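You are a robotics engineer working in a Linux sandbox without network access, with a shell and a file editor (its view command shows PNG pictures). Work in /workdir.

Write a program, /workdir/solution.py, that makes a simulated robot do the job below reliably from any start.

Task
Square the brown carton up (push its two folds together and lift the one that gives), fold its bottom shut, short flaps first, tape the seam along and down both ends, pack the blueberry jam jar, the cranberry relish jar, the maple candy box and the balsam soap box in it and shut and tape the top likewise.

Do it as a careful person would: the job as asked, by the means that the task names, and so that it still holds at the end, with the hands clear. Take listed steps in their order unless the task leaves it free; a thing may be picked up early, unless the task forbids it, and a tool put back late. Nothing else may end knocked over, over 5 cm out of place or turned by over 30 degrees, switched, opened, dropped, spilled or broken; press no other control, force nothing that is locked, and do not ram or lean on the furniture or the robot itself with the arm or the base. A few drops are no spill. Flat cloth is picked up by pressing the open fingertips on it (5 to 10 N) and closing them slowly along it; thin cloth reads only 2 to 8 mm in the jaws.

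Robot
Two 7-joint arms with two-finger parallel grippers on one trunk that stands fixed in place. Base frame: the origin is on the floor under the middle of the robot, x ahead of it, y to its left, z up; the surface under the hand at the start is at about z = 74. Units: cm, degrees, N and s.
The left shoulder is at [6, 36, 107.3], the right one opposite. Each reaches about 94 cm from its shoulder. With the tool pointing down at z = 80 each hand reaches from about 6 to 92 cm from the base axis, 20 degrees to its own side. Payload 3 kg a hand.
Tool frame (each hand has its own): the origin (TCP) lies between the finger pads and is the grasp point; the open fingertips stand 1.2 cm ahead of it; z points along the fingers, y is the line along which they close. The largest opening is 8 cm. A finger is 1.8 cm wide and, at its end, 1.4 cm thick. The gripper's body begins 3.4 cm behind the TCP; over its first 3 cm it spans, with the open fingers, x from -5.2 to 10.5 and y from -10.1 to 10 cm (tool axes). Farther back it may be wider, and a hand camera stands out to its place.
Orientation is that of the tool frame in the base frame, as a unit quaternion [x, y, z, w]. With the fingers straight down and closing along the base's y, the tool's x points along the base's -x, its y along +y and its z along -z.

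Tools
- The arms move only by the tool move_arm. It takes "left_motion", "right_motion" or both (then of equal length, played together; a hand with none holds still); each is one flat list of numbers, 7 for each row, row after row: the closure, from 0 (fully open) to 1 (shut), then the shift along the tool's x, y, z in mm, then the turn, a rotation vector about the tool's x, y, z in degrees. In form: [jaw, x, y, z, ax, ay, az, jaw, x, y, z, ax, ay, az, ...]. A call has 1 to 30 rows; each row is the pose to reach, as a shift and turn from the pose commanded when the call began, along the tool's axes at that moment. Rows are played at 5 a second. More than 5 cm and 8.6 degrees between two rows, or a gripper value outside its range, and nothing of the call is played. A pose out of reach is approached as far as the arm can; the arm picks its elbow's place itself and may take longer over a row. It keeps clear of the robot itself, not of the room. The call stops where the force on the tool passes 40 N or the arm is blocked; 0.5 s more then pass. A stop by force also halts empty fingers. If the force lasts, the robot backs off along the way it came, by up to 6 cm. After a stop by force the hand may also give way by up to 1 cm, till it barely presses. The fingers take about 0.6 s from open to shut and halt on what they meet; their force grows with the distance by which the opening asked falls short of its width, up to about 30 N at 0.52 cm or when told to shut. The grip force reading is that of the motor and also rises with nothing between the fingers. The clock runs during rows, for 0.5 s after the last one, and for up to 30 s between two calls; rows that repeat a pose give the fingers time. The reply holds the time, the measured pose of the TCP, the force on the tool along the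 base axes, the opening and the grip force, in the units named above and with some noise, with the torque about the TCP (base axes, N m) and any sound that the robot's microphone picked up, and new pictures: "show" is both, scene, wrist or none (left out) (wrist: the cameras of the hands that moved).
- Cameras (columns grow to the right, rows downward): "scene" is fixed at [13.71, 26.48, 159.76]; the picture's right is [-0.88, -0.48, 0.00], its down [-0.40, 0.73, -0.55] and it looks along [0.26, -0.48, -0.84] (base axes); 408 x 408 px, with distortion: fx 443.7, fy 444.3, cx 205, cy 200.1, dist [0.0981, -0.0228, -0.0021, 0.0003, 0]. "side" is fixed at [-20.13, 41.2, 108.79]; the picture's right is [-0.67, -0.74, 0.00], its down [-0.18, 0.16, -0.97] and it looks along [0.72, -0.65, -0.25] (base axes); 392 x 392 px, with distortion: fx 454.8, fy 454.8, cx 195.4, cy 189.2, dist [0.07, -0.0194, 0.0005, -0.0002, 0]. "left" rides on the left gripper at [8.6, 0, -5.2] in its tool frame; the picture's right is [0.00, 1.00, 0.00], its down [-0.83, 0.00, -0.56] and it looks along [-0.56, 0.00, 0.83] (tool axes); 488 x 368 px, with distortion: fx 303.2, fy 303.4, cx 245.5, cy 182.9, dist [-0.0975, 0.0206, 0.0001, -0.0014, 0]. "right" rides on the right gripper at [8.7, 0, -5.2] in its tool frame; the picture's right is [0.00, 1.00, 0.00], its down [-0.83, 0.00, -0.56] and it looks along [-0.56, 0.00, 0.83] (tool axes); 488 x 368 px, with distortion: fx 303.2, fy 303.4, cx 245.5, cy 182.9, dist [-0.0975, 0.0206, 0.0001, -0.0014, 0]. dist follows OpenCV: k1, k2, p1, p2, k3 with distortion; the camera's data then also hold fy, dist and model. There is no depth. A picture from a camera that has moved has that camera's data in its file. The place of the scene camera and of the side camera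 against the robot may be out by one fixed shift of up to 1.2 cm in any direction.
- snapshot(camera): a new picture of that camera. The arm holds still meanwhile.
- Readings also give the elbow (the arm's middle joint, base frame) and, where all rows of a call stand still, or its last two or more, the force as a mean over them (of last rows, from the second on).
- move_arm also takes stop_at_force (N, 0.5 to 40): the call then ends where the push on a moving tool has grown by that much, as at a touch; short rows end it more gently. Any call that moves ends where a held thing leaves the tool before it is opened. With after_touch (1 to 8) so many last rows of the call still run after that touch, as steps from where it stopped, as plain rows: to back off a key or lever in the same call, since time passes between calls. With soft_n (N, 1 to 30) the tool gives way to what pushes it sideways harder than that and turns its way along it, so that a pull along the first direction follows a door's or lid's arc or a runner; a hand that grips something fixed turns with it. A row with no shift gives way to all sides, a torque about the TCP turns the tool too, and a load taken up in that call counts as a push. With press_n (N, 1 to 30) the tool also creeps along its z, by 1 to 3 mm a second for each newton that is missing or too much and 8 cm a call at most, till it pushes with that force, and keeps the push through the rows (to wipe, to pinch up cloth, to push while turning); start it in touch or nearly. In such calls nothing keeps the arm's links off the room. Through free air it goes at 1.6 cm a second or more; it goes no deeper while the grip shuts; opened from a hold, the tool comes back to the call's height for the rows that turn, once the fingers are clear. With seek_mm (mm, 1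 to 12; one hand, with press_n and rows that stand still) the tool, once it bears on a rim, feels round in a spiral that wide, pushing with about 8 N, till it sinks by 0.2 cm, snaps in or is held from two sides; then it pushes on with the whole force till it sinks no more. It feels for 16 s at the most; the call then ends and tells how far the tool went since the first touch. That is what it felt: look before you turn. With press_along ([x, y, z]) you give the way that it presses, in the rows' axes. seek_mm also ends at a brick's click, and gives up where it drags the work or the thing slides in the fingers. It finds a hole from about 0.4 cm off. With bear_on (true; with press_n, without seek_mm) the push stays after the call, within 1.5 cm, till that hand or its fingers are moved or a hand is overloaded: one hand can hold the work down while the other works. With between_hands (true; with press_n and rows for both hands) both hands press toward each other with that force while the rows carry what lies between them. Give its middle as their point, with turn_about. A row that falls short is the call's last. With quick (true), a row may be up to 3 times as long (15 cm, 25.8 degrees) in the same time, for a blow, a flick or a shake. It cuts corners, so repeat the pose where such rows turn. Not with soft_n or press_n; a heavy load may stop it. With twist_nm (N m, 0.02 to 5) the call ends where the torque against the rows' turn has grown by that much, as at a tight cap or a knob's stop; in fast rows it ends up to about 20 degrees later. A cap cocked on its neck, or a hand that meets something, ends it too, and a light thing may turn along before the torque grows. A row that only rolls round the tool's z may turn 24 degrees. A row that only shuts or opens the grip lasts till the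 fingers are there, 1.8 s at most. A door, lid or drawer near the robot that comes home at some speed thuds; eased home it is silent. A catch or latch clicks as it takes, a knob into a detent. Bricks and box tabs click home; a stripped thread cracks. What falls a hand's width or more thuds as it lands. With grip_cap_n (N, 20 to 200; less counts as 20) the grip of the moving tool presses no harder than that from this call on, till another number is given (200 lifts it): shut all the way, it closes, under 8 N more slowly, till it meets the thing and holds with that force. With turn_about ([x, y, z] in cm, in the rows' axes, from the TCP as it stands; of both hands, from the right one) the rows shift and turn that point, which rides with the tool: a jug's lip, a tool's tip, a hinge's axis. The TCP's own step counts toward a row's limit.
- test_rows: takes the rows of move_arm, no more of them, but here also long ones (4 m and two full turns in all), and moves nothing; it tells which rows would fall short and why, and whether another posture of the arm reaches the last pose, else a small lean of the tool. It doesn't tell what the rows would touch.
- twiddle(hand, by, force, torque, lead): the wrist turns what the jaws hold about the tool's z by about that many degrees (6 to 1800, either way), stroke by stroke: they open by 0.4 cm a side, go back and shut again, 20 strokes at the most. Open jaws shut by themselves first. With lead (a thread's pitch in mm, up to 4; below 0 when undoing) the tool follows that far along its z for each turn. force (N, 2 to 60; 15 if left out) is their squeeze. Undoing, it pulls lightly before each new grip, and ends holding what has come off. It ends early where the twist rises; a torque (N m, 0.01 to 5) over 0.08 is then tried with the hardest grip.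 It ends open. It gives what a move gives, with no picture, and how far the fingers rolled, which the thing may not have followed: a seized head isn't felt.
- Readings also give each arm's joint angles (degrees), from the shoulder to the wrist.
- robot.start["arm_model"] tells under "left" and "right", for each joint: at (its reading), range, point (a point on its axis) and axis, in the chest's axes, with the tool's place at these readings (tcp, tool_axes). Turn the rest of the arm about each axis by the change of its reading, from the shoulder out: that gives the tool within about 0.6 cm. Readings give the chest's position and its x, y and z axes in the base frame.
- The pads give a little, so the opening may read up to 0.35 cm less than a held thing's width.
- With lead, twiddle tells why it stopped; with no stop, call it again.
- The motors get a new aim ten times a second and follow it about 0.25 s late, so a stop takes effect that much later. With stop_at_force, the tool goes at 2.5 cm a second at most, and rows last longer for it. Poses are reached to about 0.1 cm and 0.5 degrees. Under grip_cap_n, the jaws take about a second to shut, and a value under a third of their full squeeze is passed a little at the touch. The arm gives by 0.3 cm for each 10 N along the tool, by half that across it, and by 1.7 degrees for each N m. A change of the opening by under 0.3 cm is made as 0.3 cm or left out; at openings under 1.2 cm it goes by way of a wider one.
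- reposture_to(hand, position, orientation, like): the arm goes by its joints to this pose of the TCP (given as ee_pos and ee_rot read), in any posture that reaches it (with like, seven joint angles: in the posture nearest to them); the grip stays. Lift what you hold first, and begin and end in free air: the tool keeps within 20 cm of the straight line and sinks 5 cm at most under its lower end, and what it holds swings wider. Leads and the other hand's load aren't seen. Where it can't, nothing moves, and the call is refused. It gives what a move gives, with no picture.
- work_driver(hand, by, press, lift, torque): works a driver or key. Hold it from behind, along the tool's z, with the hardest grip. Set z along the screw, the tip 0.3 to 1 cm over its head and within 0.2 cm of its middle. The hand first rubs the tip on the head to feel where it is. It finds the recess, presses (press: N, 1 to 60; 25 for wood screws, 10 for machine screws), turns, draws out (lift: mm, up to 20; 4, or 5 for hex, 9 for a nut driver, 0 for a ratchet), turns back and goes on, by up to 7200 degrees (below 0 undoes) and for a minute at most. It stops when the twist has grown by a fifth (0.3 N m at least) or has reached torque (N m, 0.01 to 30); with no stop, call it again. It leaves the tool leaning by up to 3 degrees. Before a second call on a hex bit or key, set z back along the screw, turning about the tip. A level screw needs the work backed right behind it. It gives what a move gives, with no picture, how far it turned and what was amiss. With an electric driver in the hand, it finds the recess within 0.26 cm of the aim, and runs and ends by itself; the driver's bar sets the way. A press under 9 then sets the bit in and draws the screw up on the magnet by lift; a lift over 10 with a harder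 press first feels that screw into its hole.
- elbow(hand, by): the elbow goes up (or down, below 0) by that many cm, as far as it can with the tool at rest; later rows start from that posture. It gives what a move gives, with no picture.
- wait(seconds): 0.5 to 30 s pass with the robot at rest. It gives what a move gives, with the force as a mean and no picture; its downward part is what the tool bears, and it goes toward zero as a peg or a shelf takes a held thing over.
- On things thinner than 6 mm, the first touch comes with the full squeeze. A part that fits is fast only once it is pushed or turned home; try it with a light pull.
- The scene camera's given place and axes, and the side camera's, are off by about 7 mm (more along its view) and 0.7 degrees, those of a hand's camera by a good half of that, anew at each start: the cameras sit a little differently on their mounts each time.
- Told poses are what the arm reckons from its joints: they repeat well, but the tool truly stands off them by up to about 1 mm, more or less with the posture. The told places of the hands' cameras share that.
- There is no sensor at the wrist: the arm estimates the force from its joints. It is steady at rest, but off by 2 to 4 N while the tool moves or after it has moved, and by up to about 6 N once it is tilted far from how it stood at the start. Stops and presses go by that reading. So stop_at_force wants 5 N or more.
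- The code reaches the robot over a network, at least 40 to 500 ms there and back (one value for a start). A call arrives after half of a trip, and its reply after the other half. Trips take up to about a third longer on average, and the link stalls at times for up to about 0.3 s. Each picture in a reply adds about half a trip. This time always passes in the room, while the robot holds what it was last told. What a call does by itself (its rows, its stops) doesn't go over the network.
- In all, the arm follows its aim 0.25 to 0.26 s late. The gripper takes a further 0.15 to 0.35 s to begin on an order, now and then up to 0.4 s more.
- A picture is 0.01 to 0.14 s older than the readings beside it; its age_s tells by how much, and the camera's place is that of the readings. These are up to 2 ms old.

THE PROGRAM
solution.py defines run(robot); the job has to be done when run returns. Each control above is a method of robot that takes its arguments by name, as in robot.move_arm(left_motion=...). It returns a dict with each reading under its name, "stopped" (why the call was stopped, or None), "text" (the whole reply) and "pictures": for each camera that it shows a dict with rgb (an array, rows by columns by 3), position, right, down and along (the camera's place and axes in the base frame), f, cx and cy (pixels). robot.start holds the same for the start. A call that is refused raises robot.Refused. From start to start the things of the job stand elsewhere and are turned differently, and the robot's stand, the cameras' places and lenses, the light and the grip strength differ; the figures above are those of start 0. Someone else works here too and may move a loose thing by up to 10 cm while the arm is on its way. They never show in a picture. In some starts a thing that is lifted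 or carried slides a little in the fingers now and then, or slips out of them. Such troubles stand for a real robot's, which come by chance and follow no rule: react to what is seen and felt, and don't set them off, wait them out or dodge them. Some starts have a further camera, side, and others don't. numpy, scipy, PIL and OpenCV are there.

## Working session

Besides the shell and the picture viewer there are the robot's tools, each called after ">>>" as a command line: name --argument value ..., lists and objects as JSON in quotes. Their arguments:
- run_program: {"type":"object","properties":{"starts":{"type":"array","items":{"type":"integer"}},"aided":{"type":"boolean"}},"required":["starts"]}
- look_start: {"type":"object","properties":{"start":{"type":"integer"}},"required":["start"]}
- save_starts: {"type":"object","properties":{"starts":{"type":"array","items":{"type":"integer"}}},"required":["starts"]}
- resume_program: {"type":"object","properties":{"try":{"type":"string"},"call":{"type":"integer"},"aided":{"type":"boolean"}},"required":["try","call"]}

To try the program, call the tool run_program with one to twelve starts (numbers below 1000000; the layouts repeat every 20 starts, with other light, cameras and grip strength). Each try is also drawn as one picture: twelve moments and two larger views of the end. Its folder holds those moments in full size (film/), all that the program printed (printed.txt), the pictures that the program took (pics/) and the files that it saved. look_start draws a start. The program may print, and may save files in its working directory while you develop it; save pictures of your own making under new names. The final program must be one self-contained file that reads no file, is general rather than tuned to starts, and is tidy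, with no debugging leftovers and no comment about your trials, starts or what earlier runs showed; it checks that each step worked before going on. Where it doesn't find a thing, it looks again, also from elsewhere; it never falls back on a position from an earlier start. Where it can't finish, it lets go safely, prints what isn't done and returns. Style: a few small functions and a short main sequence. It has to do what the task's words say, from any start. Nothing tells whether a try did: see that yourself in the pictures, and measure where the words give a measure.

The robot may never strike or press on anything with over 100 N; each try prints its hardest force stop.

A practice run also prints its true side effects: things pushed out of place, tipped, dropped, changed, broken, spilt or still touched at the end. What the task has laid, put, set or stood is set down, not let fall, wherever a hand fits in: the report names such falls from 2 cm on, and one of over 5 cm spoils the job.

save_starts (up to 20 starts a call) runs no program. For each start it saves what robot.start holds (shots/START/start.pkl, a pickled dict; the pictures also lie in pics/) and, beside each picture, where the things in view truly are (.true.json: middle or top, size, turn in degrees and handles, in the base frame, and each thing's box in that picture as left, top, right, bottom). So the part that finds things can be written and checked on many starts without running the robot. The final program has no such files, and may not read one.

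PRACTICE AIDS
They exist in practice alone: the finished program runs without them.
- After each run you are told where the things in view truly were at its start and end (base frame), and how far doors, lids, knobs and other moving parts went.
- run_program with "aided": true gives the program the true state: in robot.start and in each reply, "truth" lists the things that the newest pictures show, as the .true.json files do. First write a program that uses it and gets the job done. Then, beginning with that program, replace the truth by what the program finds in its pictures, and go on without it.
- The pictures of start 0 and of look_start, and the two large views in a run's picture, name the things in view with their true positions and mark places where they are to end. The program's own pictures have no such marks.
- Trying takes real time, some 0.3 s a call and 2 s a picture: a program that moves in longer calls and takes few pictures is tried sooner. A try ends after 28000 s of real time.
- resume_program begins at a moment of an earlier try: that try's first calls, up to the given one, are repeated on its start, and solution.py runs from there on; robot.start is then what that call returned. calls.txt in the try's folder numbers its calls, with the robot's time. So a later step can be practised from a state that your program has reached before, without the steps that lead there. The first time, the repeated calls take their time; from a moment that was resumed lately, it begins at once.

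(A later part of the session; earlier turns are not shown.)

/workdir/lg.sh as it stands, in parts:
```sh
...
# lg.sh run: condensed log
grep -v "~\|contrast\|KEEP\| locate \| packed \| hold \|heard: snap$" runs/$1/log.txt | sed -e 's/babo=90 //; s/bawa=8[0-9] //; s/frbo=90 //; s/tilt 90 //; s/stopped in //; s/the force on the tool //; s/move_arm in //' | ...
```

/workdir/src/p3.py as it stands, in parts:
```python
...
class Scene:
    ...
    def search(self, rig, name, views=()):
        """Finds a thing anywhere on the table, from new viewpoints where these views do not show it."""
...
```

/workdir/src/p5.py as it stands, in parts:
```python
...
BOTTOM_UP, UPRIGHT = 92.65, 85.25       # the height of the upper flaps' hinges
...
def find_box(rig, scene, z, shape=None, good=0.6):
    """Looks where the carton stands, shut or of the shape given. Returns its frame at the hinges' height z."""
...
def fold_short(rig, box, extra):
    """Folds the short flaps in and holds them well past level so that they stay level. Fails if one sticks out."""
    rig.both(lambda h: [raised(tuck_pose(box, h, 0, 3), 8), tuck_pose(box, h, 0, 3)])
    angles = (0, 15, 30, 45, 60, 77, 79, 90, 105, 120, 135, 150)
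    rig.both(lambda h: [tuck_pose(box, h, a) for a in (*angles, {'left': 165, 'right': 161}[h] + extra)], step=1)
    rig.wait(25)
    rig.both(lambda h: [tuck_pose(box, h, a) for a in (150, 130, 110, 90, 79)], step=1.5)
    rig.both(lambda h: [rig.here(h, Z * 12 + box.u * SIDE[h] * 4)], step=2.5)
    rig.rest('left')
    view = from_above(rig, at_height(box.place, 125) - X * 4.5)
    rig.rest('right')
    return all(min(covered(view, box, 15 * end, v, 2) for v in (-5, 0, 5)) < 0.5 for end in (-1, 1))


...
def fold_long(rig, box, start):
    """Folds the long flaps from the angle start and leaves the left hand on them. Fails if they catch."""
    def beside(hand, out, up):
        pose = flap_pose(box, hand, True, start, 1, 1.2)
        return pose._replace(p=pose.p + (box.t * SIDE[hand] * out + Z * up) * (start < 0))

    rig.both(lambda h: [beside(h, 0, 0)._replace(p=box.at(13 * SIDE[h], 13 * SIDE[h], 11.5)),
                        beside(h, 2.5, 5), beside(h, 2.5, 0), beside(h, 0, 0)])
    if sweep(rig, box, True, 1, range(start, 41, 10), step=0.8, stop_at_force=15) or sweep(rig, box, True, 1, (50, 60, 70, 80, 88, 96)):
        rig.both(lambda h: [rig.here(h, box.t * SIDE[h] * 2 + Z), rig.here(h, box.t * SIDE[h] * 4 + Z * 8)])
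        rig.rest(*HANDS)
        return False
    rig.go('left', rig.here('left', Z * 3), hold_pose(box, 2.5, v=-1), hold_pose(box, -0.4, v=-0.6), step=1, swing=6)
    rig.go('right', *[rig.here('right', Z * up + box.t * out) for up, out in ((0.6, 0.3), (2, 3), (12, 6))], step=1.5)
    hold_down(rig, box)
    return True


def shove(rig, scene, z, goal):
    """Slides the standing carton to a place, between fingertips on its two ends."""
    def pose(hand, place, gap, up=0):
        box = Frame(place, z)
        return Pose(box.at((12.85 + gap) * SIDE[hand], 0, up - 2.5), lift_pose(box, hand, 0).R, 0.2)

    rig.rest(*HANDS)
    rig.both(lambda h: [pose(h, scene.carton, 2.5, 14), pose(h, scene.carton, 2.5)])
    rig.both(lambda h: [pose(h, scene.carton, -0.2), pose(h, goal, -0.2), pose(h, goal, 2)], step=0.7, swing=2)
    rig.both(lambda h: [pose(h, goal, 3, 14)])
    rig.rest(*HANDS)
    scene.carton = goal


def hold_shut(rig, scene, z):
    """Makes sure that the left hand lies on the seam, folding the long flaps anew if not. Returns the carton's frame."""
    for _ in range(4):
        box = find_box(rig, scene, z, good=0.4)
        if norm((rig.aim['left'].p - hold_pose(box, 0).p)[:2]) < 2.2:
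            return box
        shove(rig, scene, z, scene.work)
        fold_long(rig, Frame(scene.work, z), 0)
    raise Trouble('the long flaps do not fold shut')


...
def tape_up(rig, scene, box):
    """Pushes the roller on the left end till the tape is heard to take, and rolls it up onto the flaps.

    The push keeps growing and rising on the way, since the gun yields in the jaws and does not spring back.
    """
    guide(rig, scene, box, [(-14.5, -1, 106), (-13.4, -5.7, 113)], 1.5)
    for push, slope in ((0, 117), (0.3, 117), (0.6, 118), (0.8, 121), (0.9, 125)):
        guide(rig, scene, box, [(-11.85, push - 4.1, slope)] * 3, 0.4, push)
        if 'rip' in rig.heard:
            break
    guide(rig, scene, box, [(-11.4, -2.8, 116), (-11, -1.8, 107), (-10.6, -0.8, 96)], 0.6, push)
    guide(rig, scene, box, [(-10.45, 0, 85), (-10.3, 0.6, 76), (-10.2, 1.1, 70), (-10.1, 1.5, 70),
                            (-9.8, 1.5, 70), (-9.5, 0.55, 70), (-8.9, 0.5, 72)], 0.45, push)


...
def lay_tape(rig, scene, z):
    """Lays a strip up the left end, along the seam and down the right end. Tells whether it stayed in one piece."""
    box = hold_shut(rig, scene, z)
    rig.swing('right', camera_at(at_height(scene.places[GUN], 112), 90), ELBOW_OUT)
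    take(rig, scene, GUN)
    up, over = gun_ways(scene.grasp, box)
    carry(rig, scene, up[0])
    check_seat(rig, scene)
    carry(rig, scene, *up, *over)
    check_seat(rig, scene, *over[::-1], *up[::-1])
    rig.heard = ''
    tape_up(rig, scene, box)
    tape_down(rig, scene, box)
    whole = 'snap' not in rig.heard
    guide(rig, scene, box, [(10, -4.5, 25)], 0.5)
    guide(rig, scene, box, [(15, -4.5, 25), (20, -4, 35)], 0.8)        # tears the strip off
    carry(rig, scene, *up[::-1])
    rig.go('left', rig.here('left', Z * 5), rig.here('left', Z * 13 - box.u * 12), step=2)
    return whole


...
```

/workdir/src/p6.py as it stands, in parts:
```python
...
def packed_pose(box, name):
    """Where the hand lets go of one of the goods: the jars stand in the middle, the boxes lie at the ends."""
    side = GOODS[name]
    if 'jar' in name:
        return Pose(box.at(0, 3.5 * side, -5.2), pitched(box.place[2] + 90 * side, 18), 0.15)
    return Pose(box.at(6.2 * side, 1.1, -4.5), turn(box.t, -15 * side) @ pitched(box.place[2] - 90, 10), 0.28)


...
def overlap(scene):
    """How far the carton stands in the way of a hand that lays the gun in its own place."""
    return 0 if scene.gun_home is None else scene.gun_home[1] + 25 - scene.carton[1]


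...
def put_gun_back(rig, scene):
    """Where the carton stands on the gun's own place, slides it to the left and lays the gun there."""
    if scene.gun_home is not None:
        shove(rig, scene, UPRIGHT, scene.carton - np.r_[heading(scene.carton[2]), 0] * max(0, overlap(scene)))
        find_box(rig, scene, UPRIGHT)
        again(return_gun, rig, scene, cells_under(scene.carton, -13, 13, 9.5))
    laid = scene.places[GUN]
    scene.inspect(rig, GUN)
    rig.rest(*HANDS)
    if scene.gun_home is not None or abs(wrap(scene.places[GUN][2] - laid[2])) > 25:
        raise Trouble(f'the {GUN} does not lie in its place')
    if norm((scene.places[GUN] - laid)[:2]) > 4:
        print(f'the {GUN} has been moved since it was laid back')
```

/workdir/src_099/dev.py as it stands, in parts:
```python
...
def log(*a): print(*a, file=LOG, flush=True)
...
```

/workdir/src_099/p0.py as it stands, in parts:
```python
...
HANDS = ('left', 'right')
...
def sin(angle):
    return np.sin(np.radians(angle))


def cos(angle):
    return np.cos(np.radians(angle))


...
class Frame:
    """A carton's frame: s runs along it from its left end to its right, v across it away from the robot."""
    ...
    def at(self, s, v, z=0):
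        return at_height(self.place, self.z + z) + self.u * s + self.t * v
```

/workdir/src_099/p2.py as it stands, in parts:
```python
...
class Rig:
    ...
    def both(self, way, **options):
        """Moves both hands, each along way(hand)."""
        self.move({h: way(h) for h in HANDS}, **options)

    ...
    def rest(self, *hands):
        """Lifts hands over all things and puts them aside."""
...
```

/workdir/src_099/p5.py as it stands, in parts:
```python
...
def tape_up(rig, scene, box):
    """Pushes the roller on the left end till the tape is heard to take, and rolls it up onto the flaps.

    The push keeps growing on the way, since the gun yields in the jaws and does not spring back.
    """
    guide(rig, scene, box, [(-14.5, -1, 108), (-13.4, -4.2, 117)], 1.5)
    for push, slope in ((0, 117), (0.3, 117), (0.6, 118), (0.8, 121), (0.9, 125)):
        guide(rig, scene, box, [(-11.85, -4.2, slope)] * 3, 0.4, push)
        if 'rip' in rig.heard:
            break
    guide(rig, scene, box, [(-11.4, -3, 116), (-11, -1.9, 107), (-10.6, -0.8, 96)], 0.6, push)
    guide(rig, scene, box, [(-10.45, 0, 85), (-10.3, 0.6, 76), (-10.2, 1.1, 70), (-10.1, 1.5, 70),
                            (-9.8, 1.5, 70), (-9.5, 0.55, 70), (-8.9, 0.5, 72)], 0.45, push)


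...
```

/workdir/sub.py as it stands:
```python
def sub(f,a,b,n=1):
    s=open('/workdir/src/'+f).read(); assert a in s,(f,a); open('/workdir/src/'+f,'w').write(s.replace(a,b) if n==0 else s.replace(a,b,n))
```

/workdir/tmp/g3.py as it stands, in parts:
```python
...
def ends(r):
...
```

```bash
cd /workdir; sed -n '/KEEP 4/,$p' runs/102_start426/log.txt | sed -e 's/babo=90 //; s/bawa=8[0-9] //; s/frbo=90 //; s/tilt 90 //' | cut -c1-240; cd tmp; python3 g4.py ../runs/102_start4*
```

```text
#182 KEEP 4 t=392
#184 locate [  47.77  -30.51 -111.83    0.  ] 0.64 lebo=93 ribo=94 ([47.2, -30.9, 92.1], -113.0)
#202 locate [  47.84  -25.05 -116.23    0.  ] 0.67 lebo=91 ribo=93 ([47.3, -25.5, 74.8], -116.0)
#202 KEEP 5 t=440
#217 locate [  48.67  -24.33 -115.52    0.  ] 0.49 bato=-86 frto=-83 lebo=90 leto=-84 ribo=92 rito=-85 ([47.6, -25.2, 74.8], -116.0)
#217 KEEP 6 t=477
#226 took blueberry jam jar [  73.57    3.97 -242.23] ([73.6, 3.9, 78.7], 84.0, 0) o 5.02
    ~227 t=499.2 blueberry rel [-1.    0.04  2.87] z 91 tilt 1 o 5.02 g 18.7 F [ 0.9  0.9 -3.7] T [ 0.03  0.23 -0.02]
#232 packed blueberry jam jar ([45.5, -22.8, 77.2], -176.0, 0)
#236 locate [  48.53  -24.56 -117.02    0.  ] 0.53 bato=-86 frto=-83 lebo=90 leto=-84 ribo=92 rito=-85 ([47.6, -25.2, 74.8], -116.0)
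    looks 0.15597071
#245 took cranberry relish jar [ 73.79  13.87 -68.3 ] ([73.8, 14.0, 78.8], -109.0, 0) o 4.98
    ~246 t=542.1 cranberry rel [-0.76  0.01  2.75] z 95 tilt 0 o 4.98 g 19.6 F [-1.4 -1.  -2.2] T [0.14 0.12 0.21]
#252 packed cranberry relish jar ([51.7, -26.3, 77.2], 162.0, 0)
#256 locate [  48.58  -24.66 -117.37    0.  ] 0.51 bato=-86 frto=-83 lebo=90 leto=-84 ribo=92 rito=-85 ([47.6, -25.2, 74.8], -116.0)
    looks 0.30964723
#265 took maple candy box [  68.06   25.08 -189.94] ([68.0, 25.4, 77.5], 170.0, 0) o 4.9
    ~266 t=591.4 maple can rel [ 2.31 -0.04  3.46] z 95 tilt 28 o 4.9 g 17.3 F [ 0.3 -0.3 -2.5] T [-0.07 -0.02  0.03]
    ~268 t=598.5 maple can rel [ 2.5  -0.    3.21] z 81 tilt 25 o 4.9 g 17.2 F [-2.5  1.7  6.2] T [-0.28 -0.31 -0.16]
    ~269 t=601.5 maple can rel [1.97 0.4  5.09] z 81 tilt 0 o 5.81 g 0.0 F [-2.6  0.3 -0.3] T [-0.27 -0.12 -0.08]
#272 packed maple candy box ([44.0, -30.1, 76.2], 158.0, 0)
#276 locate [  48.82  -24.81 -116.26    0.  ] 0.48 bato=-86 frto=-83 lebo=90 leto=-84 ribo=90 rito=-85 ([47.8, -25.4, 74.8], -115.0)
    looks 0.159611
#285 took balsam soap box [  55.76   18.05 -479.57] ([55.7, 18.1, 77.5], 60.0, 0) o 4.79
    ~286 t=636.0 balsam so rel [1.74 0.02 2.86] z 91 tilt 29 o 4.79 g 20.0 F [-0.5 -0.7 -2.1] T [-0.2   0.15  0.  ]
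  !287 move_arm in ['put_in', 'lower'] stopped in row 27 (left hand): the force on the tool changed by as much as was asked
    ~288 t=644.0 balsam so rel [ 0.27 -0.42  6.24] z 82 tilt 0 o 5.74 g 0.1 F [ 0.4 -3.8 -0.3] T [-0.33  0.07 -0.02]
#291 packed balsam soap box ([51.8, -18.0, 76.2], 147.0, 0)
#295 locate [  49.03  -24.35 -116.55    0.  ] 0.48 bato=-86 frto=-83 lebo=90 leto=-84 ribo=90 rito=-85 ([48.0, -24.9, 74.8], -116.0)
    looks 0.23523168
#295 KEEP 7 t=655
#300 raised bato=-86 frto=-83 lebo=90 leto=7 ribo=90 rito=10 ([48.0, -24.8, 74.8], -116.0)
#304 dwell lebo=90 leto=160 ribo=90 rito=150 [-1.2 -5.1  4.2] [2.5 4.  0.2]
#313 short True bato=-86 frto=-83 lebo=90 leto=98 ribo=90 rito=86 ([48.0, -24.8, 74.8], -116.0)
#322 hold [-0.8  0.8 16.8]
#322 long True [-0.8  0.8 16.8]
#324 locate [  49.33  -25.12 -117.73    0.  ] 0.64 bato=90 frto=90 lebo=90 leto=98 ribo=90 rito=92 ([48.8, -25.3, 74.8], -116.0)
#332 took tape gun [ 65.8  -55.42  10.83] ([65.5, -55.6, 78.8], 11.0, 0) o 2.2
    ~333 t=761.0 tape gun rel [-4.04  1.74  0.94] z 81 tilt 0 o 2.2 g 40.8 F [-0.3 -1.4 -3.3] T [-0.2   0.15 -0.1 ]
    seat 0.82804346
    seat 0.8280432
    roll (-13.4, -5.7, 113) 0 2.2 40.9 T 0.32 F [-1.31 -8.5 ]
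    roll (-11.85, -4.1, 117) 0 2.2 41.3 T 0.78 F [-1.75 -9.1 ]
  !340 move_arm in ['guide', 'carry'] heard: rip
    roll (-11.85, -3.8, 117) 0.3 2.2 40.6 T 0.99 F [-4.95 -9.1 ]
  !341 move_arm in ['guide', 'carry'] heard: rip
    roll (-10.6, -0.8, 96) 0.3 2.32 41.0 T 1.35 F [-5.95 -9.1 ]
  !342 move_arm in ['guide', 'carry'] heard: rip, rip
    roll (-8.9, 0.5, 72) 0.3 2.2 41.5 T 0.28 F [-2.63 -3.4 ]
      lim 343 left j7=119 shift_hold
      lim 344 left j7=119 hold_down
      lim 345 left j7=119 hold_down
#345 hold [ 0.1  0.5 17.9]
  !346 move_arm in ['guide', 'carry'] heard: rip, rip, rip, rip
    roll (10.6, 0.4, 66) 0 2.2 41.2 T 0.75 F [-2.94  1.1 ]
#349 hold [-1.5  0.3 20.7]
  !350 move_arm in ['guide', 'carry'] heard: rip
    ~350 t=807.2 tape gun rel [-4.36  1.48  0.96] z 98 tilt 89 o 2.28 g 40.8 F [ 0.4 -1.7 -9. ] T [0.06 0.48 0.26]
    roll (11.4, -0.8, 32) 0 2.28 40.8 T -0.27 F [ 1.32 -9.  ]
  !351 move_arm in ['guide', 'carry'] heard: rip, rip
    ~351 t=809.4 tape gun rel [-4.41  1.15  0.9 ] z 95 o 2.43 g 40.8 F [-2.5 -6.1 -6.7] T [0.12 0.45 0.65]
    roll (10, -2, 25) 0 2.43 40.8 T -0.66 F [ 6.56 -6.7 ]
  !352 move_arm in ['guide', 'carry'] heard: snap, rip
    roll (10, -4.5, 25) 0 2.43 41.2 T -0.89 F [ 8.37 -6.2 ]
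    ~353 t=814.4 tape gun rel [-4.16  1.71  0.99] z 95 tilt 89 o 2.2 g 41.0 F [ 3.3  0.1 -7.7] T [-0.08  0.58 -0.24]
    roll (20, -4, 35) 0 2.2 41.0 T 0.25 F [-1.62 -7.7 ]
  !354 move_arm in ['lay_tape', 'carry'] heard: snap
#364 locate [  49.27  -24.9  -116.45    0.  ] 0.68 bato=91 frto=90 lebo=90 leto=98 ribo=90 rito=93 ([48.8, -25.3, 74.8], -116.0)
    contrast [0.45 0.44 0.45 0.45 0.47 0.47 0.45 0.45 0.45 0.46 0.45]
    contrast [0.43 0.42 0.29 0.04]
#370 locate [  49.27  -25.   -116.56    0.  ] 0.68 bato=91 frto=90 lebo=90 leto=98 ribo=90 rito=93 ([48.8, -25.3, 74.8], -116.0)
#385 hold [-1.9  0.2 17.8]
#385 long True [-1.9  0.2 17.8]
#387 locate [  49.21  -25.8  -116.06    0.  ] 0.63 bato=91 frto=90 lebo=90 leto=98 ribo=90 rito=93 ([48.6, -26.1, 74.8], -115.0)
  !389 move_arm in ['rest', 'swing'] stopped in row 2 (left hand): the force on the tool passed its limit at 59 N (the readings are from after the stop) (hand on the other arm)
  !390 move_arm in ['rest', 'swing'] stopped in row 2 (right hand): the force on the tool passed its limit at 46 N (the readings are from after the stop) (hand on the other arm)
  !391 move_arm in ['rest', 'swing'] stopped in row 2 (right hand): the force on the tool passed its limit at 43 N (the readings are from after the stop) (hand on the other arm)
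  !392 move_arm in ['rest', 'swing'] stopped in row 2 (right hand): the force on the tool passed its limit at 43 N (the readings are from after the stop) (hand on the other arm)
STOP the left arm finds no way ['run:1555', 'seal_top:1423', 'seal:1282', 'again:779', 'lay_tape:1228', 'hold_shut:1165', 'shove:1151', 'rest:340', 'swing:324']
#392 END t=893 | l [ 45.4 -30.9 115.6] F[-2.  1.  3.] o7.9 [24, 27, 35, 98, -56, 4, 60] | r [ 48.9 -25.7 119.4] F[ 2.  0. -2.] o8.0 [10, -5, -7, 106, 23, 106, 16]
```

View /workdir/tmp/a.png

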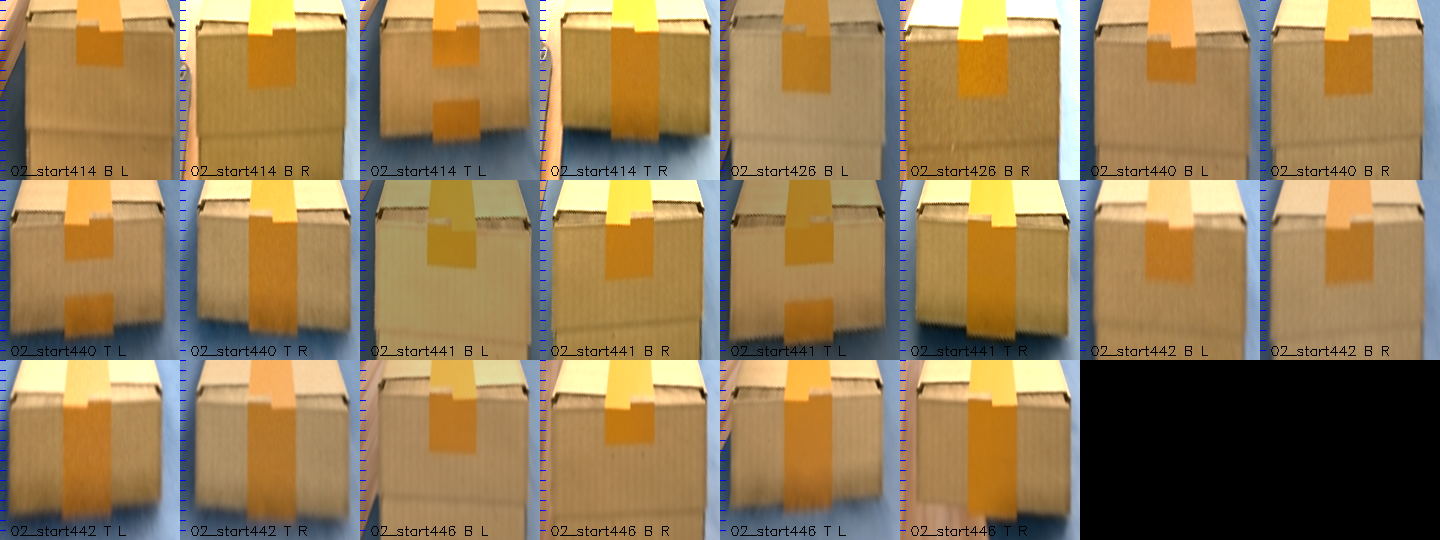

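```bash
cd /workdir; grep -n "def locate" -A18 src/p4.py; grep -B1 "roll (1[01]" runs/102_start446/log.txt | cut -c1-100 | head -12; cat > tmp/res.py <<'E'
import re,glob,numpy as np,sys
np.set_printoptions(precision=1,suppress=True,linewidth=200)
for f in sorted(glob.glob('/workdir/runs/*/log.txt')):
    r=f.split('/')[-2]
    if int(r[:3])<int(sys.argv[1]): continue
    d={}; stage=0
    for l in open(f):
        m=re.search(r'KEEP (\d+)',l)
        if m: stage=int(m[1])+1
        m=re.search(r'locate \[(.*?)\].*\(\[(.*?)\], (.*?)\)',l)
        if m and stage>=4:
            e=np.array(m[1].split(),float); t=np.array(m[2].split(','),float); y=np.radians(e[2])
            q=e[:2]-t[:2]; k='B' if t[2]>90 else 'up' if stage==5 else 'S' if stage in(6,7) else 'T'
            d.setdefault(k,[]).append((q@[np.cos(y),np.sin(y)],q@[-np.sin(y),np.cos(y)],e[2]-float(m[3])))
    if 'S' in d: print(r,*[f'{k}{np.mean(v,0)}' for k,v in d.items()])
E
python3 tmp/res.py 79
```

```text
123:def locate(rig, scene, shape, guess, shear=0, good=0.6):
124-    """The carton's place, seen from straight above it, or None if it has not this shape."""
125-    z = min(shape.outline[0, 2] + 36, 131)
126-    for shift in (vec(-4.5, 0, 0), vec(-5, 4, 0), vec(0, -3, 2)):
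127-        view = from_above(rig, at_height(guess, z) + shift)
128-        place, score = fit([view], shape, guess, vec(12, 12, 30, shear))
129-        if score > good * max(0.6, share_on_table(scene, view, placed(shape.outline, place)[0])):
130-            if norm((place - guess)[:2]) < 4:
131-                return place
132-            guess = place
133-
134-
135-def square_up(rig, scene):
136-    """Opens the flat carton into a tube, which lies on its side."""
137-    for _ in range(3):
138-        bring_sheet(rig, scene)
139-        sheet = Frame(scene.carton, TABLE)
140-        try:
141-            open_sheet(rig, sheet)
  !163 move_arm in ['guide', 'carry'] heard: rip, rip, rip, rip
    roll (10.6, 0.4, 66) 0 2.24 20.4 T -0.14 F [-3.46  8.7 ]
--
    ~167 t=361.2 tape gun rel [-4.93  1.31  1.04] z 105 tilt 90 o 2.37 g 20.0 F [ 5.3 -3.3 -1.8] T [
    roll (11.4, -0.8, 32) 0 2.37 20.0 T -0.8 F [ 1.01 -1.8 ]
--
    ~168 t=363.4 tape gun rel [-5.11  0.72  0.99] z 102 tilt 91 o 2.59 g 20.3 F [ 2.3 -4.7 -2.4] T [
    roll (10, -2, 25) 0 2.59 20.3 T -1.28 F [ 3.46 -2.4 ]
    roll (10, -4.5, 25) 0 2.59 20.2 T -1.35 F [ 2.68 -1.2 ]
--
  !354 move_arm in ['guide', 'carry'] heard: rip, rip, rip, rip
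    roll (10.6, 0.4, 66) 0 2.27 20.4 T 0.04 F [-0.85  7.8 ]
079_start226 B[-0.1 -0.2  0.4] up[ 0.  -0.2 -0.9] S[ 0.2 -0.2 -0.3] T[ 0.1 -0.3 -0.1]
079_start301 B[-0.3 -0.   1.1] up[-0.3 -0.  -0.8] S[-0.3 -0.1 -0.3] T[-0.2 -0.1 -0.2]
079_start302 B[-0.4 -0.2  0.7] up[-0.4 -0.1 -0.8] S[-0.4 -0.2 -0.2] T[-0.3 -0.3  0. ]
079_start305 B[-0.3  0.   0.6] up[-0.4  0.  -0.5] S[-0.4 -0.  -0.5] T[-0.3 -0.  -0.2]
079_start307 B[-0.3 -0.   0.4] up[-0.3  0.1 -0.7] S[-0.4  0.1 -1. ] T[-0.3 -0.1 -0.9]
079_start310 B[-0.3 -0.   0.8] up[-0.2 -0.  -1.4] S[-0.4  0.1 -0.9] T[-0.2 -0.1 -0.9]
079_start312 B[-0.5 -0.2  0.5] up[-0.4 -0.2 -0.8] S[-0.5 -0.2 -0.9] T[-0.4 -0.2 -0.9]
079_start313 B[-0.  -0.1  0.7] up[-0.  -0.  -0.5] S[-0.6 -0.1 -0.8] T[-0.1 -0.2  0.8]
081_start226 B[-0.1 -0.2 -0. ] up[ 0.  -0.1 -0.6] S[ 0.2 -0.1 -0.1] T[ 0.1 -0.2  0.1]
081_start304 B[-0.2 -0.2  0.5] up[-0.4 -0.1 -0.3] S[-0.6 -0.1 -1.3] T[-0.3 -0.2 -0.2]
081_start312 B[-0.4 -0.2  0.6] up[-0.4 -0.2 -1. ] S[-0.5 -0.3 -0.8] T[-0.4 -0.2 -0.9]
081_start313 B[-0.1 -0.2  0.5] up[-0.1 -0.  -0.4] S[-0.5 -0.2 -1.2] T[-0.1 -0.2  0.3]
081_start314 B[-0.5 -0.1  1. ] up[-0.3 -0.  -1.5] S[-0.5 -0.2 -1.1] T[-0.4 -0.1 -1.1]
081_start315 B[-0.3 -0.3 -0.3] up[-0.3 -0.2 -1. ] S[-0.2 -0.4 -1.4] T[-0.3 -0.3 -0.1]
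081_start319 B[-0.2 -0.4  0. ] up[-0.  -0.2 -0.8] S[-0.1 -0.5 -0.8] T[-0.1 -0.3  0.3]
087_start120 B[-0.2  0.1  0.3] up[-0.2  0.2 -0.5] S[-0.3  0.2 -0.9] T[-0.1  0.1 -0.2]
087_start304 B[-0.2 -0.2  0.1] up[-0.3 -0.1 -0.3] S[-0.6 -0.1 -0.9] T[-0.  -0.3  0.4]
087_start320 B[-0.5  0.1  0.5] up[-0.5  0.1 -0.6] S[-0.6 -0.  -0.8] T[-0.5  0.1 -0.7]
087_start323 B[-0.2 -0.1  0.8] up[-0.1 -0.1 -0.9] S[-0.3  0.  -0.8] T[-0.1 -0.1 -0.8]
087_start328 B[-0.5  0.3  0.7] up[-0.5  0.2  0.1] S[-0.2  0.5 -1. ] T[-0.5  0.2 -1. ]
087_start331 B[-0.4  0.1  1.1] up[-0.3  0.2 -0.7] S[-0.1  0.2  0.2] T[-0.3  0.1 -0.6]
100_start409 B[-0.2 -0.1 -0.2] up[-0.2  0.  -1. ] S[-0.3 -0.  -1.6] T[-0.1 -0.1 -1.1]
100_start415 B[-0.3  0.   0.7] up[-0.3  0.1 -0.9] S[-0.3  0.  -1. ] T[-0.2 -0.  -0.4]
100_start422 B[-0.2 -0.1 -0.2] up[-0.3 -0.  -0.4] S[-0.4  0.  -0.9] T[-0.2 -0.1 -0.1]
100_start423 B[-0.5 -0.1  0.8] up[-0.4 -0.1 -0. ] S[-0.5 -0.  -0.7] T[-0.3 -0.  -0.4]
100_start426 B[-0.5  0.3  1. ] up[-0.6  0.3 -0.1] S[-1.   0.6 -1. ] T[-0.4  0.4 -1.5]
102_start414 B[-0.6  0.1  1.3] up[-0.6  0.1 -0.3] S[-0.6  0.2 -0.4] T[-0.4  0.   0.2]
102_start426 B[-0.6  0.4  0.8] up[-0.6  0.3 -0.2] S[-1.   0.6 -0.7] T[-0.5  0.3 -1. ]
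102_start440 B[-0.3 -0.   0.5] up[-0.3  0.1 -0.5] S[-0.3  0.  -0.6] T[-0.3  0.  -1. ]
102_start441 B[-0.3 -0.1  0.9] up[-0.3 -0.1 -1. ] S[-0.4 -0.2 -0.9] T[-0.2 -0.1 -0.1]
102_start442 B[-0.3  0.1  0.3] up[-0.2  0.1 -0.9] S[-0.3  0.1 -1.2] T[-0.2  0.  -0.2]
102_start446 B[-0.3 -0.   1.1] up[-0.3 -0.1 -1. ] S[-0.4 -0.1 -0.6] T[-0.2 -0.1  0.1]
```

```bash
cd /workdir; python3 - <<'E'
from sub import sub
sub('p5.py','''    The push keeps growing and rising on the way,''','''    The push keeps growing on the way,''')
sub('p5.py','(-13.4, -5.7, 113)','(-13.4, -5.2, 113)')
sub('p5.py','(-11.85, push - 4.1, slope)','(-11.85, push / 2 - 5, slope)')
sub('p5.py','[(-11.4, -2.8, 116), (-11, -1.8, 107),','[(-11.4, -3.1, 116), (-11, -1.9, 107),')
sub('p5.py','[(10, -4.5, 25)], 0.5','[(9.7, -4.5, 25)], 0.5')
sub('p5.py','''    rig.rest(*HANDS)
    rig.both(lambda h: [pose(h, scene.carton, 2.5, 14)''','''    rig.rest('right')
    rig.rest('left')
    rig.both(lambda h: [pose(h, scene.carton, 2.5, 14)''')
sub('p5.py','''    """Slides the standing carton to a place, between fingertips on its two ends."""''','''    """Slides the standing carton toward a place, between fingertips on its two ends. Returns its frame there."""''')
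sub('p5.py','''    scene.carton = goal

''','''    scene.carton = goal
    box = find_box(rig, scene, z, good=0.4)
    rig.rest('right')
    return box

''')
sub('p5.py','''        shove(rig, scene, z, scene.work)
        fold_long(rig, Frame(scene.work, z), 0)
''','''        fold_long(rig, shove(rig, scene, z, scene.work), 0)
''')
sub('p6.py','''max(0, overlap(scene)))
        find_box(rig, scene, UPRIGHT)
''','''max(0, overlap(scene)))
''')
sub('p6.py','box.at(0, 3.5 * side, -5.2)','box.at(0.3, 3.5 * side, -5.2)')
sub('p6.py','box.at(6.2 * side, 1.1, -4.5)','box.at(0.4 + 6.1 * side, 1.1, -4.5)')
E
./mkd.sh
```

```text
(no output)
```

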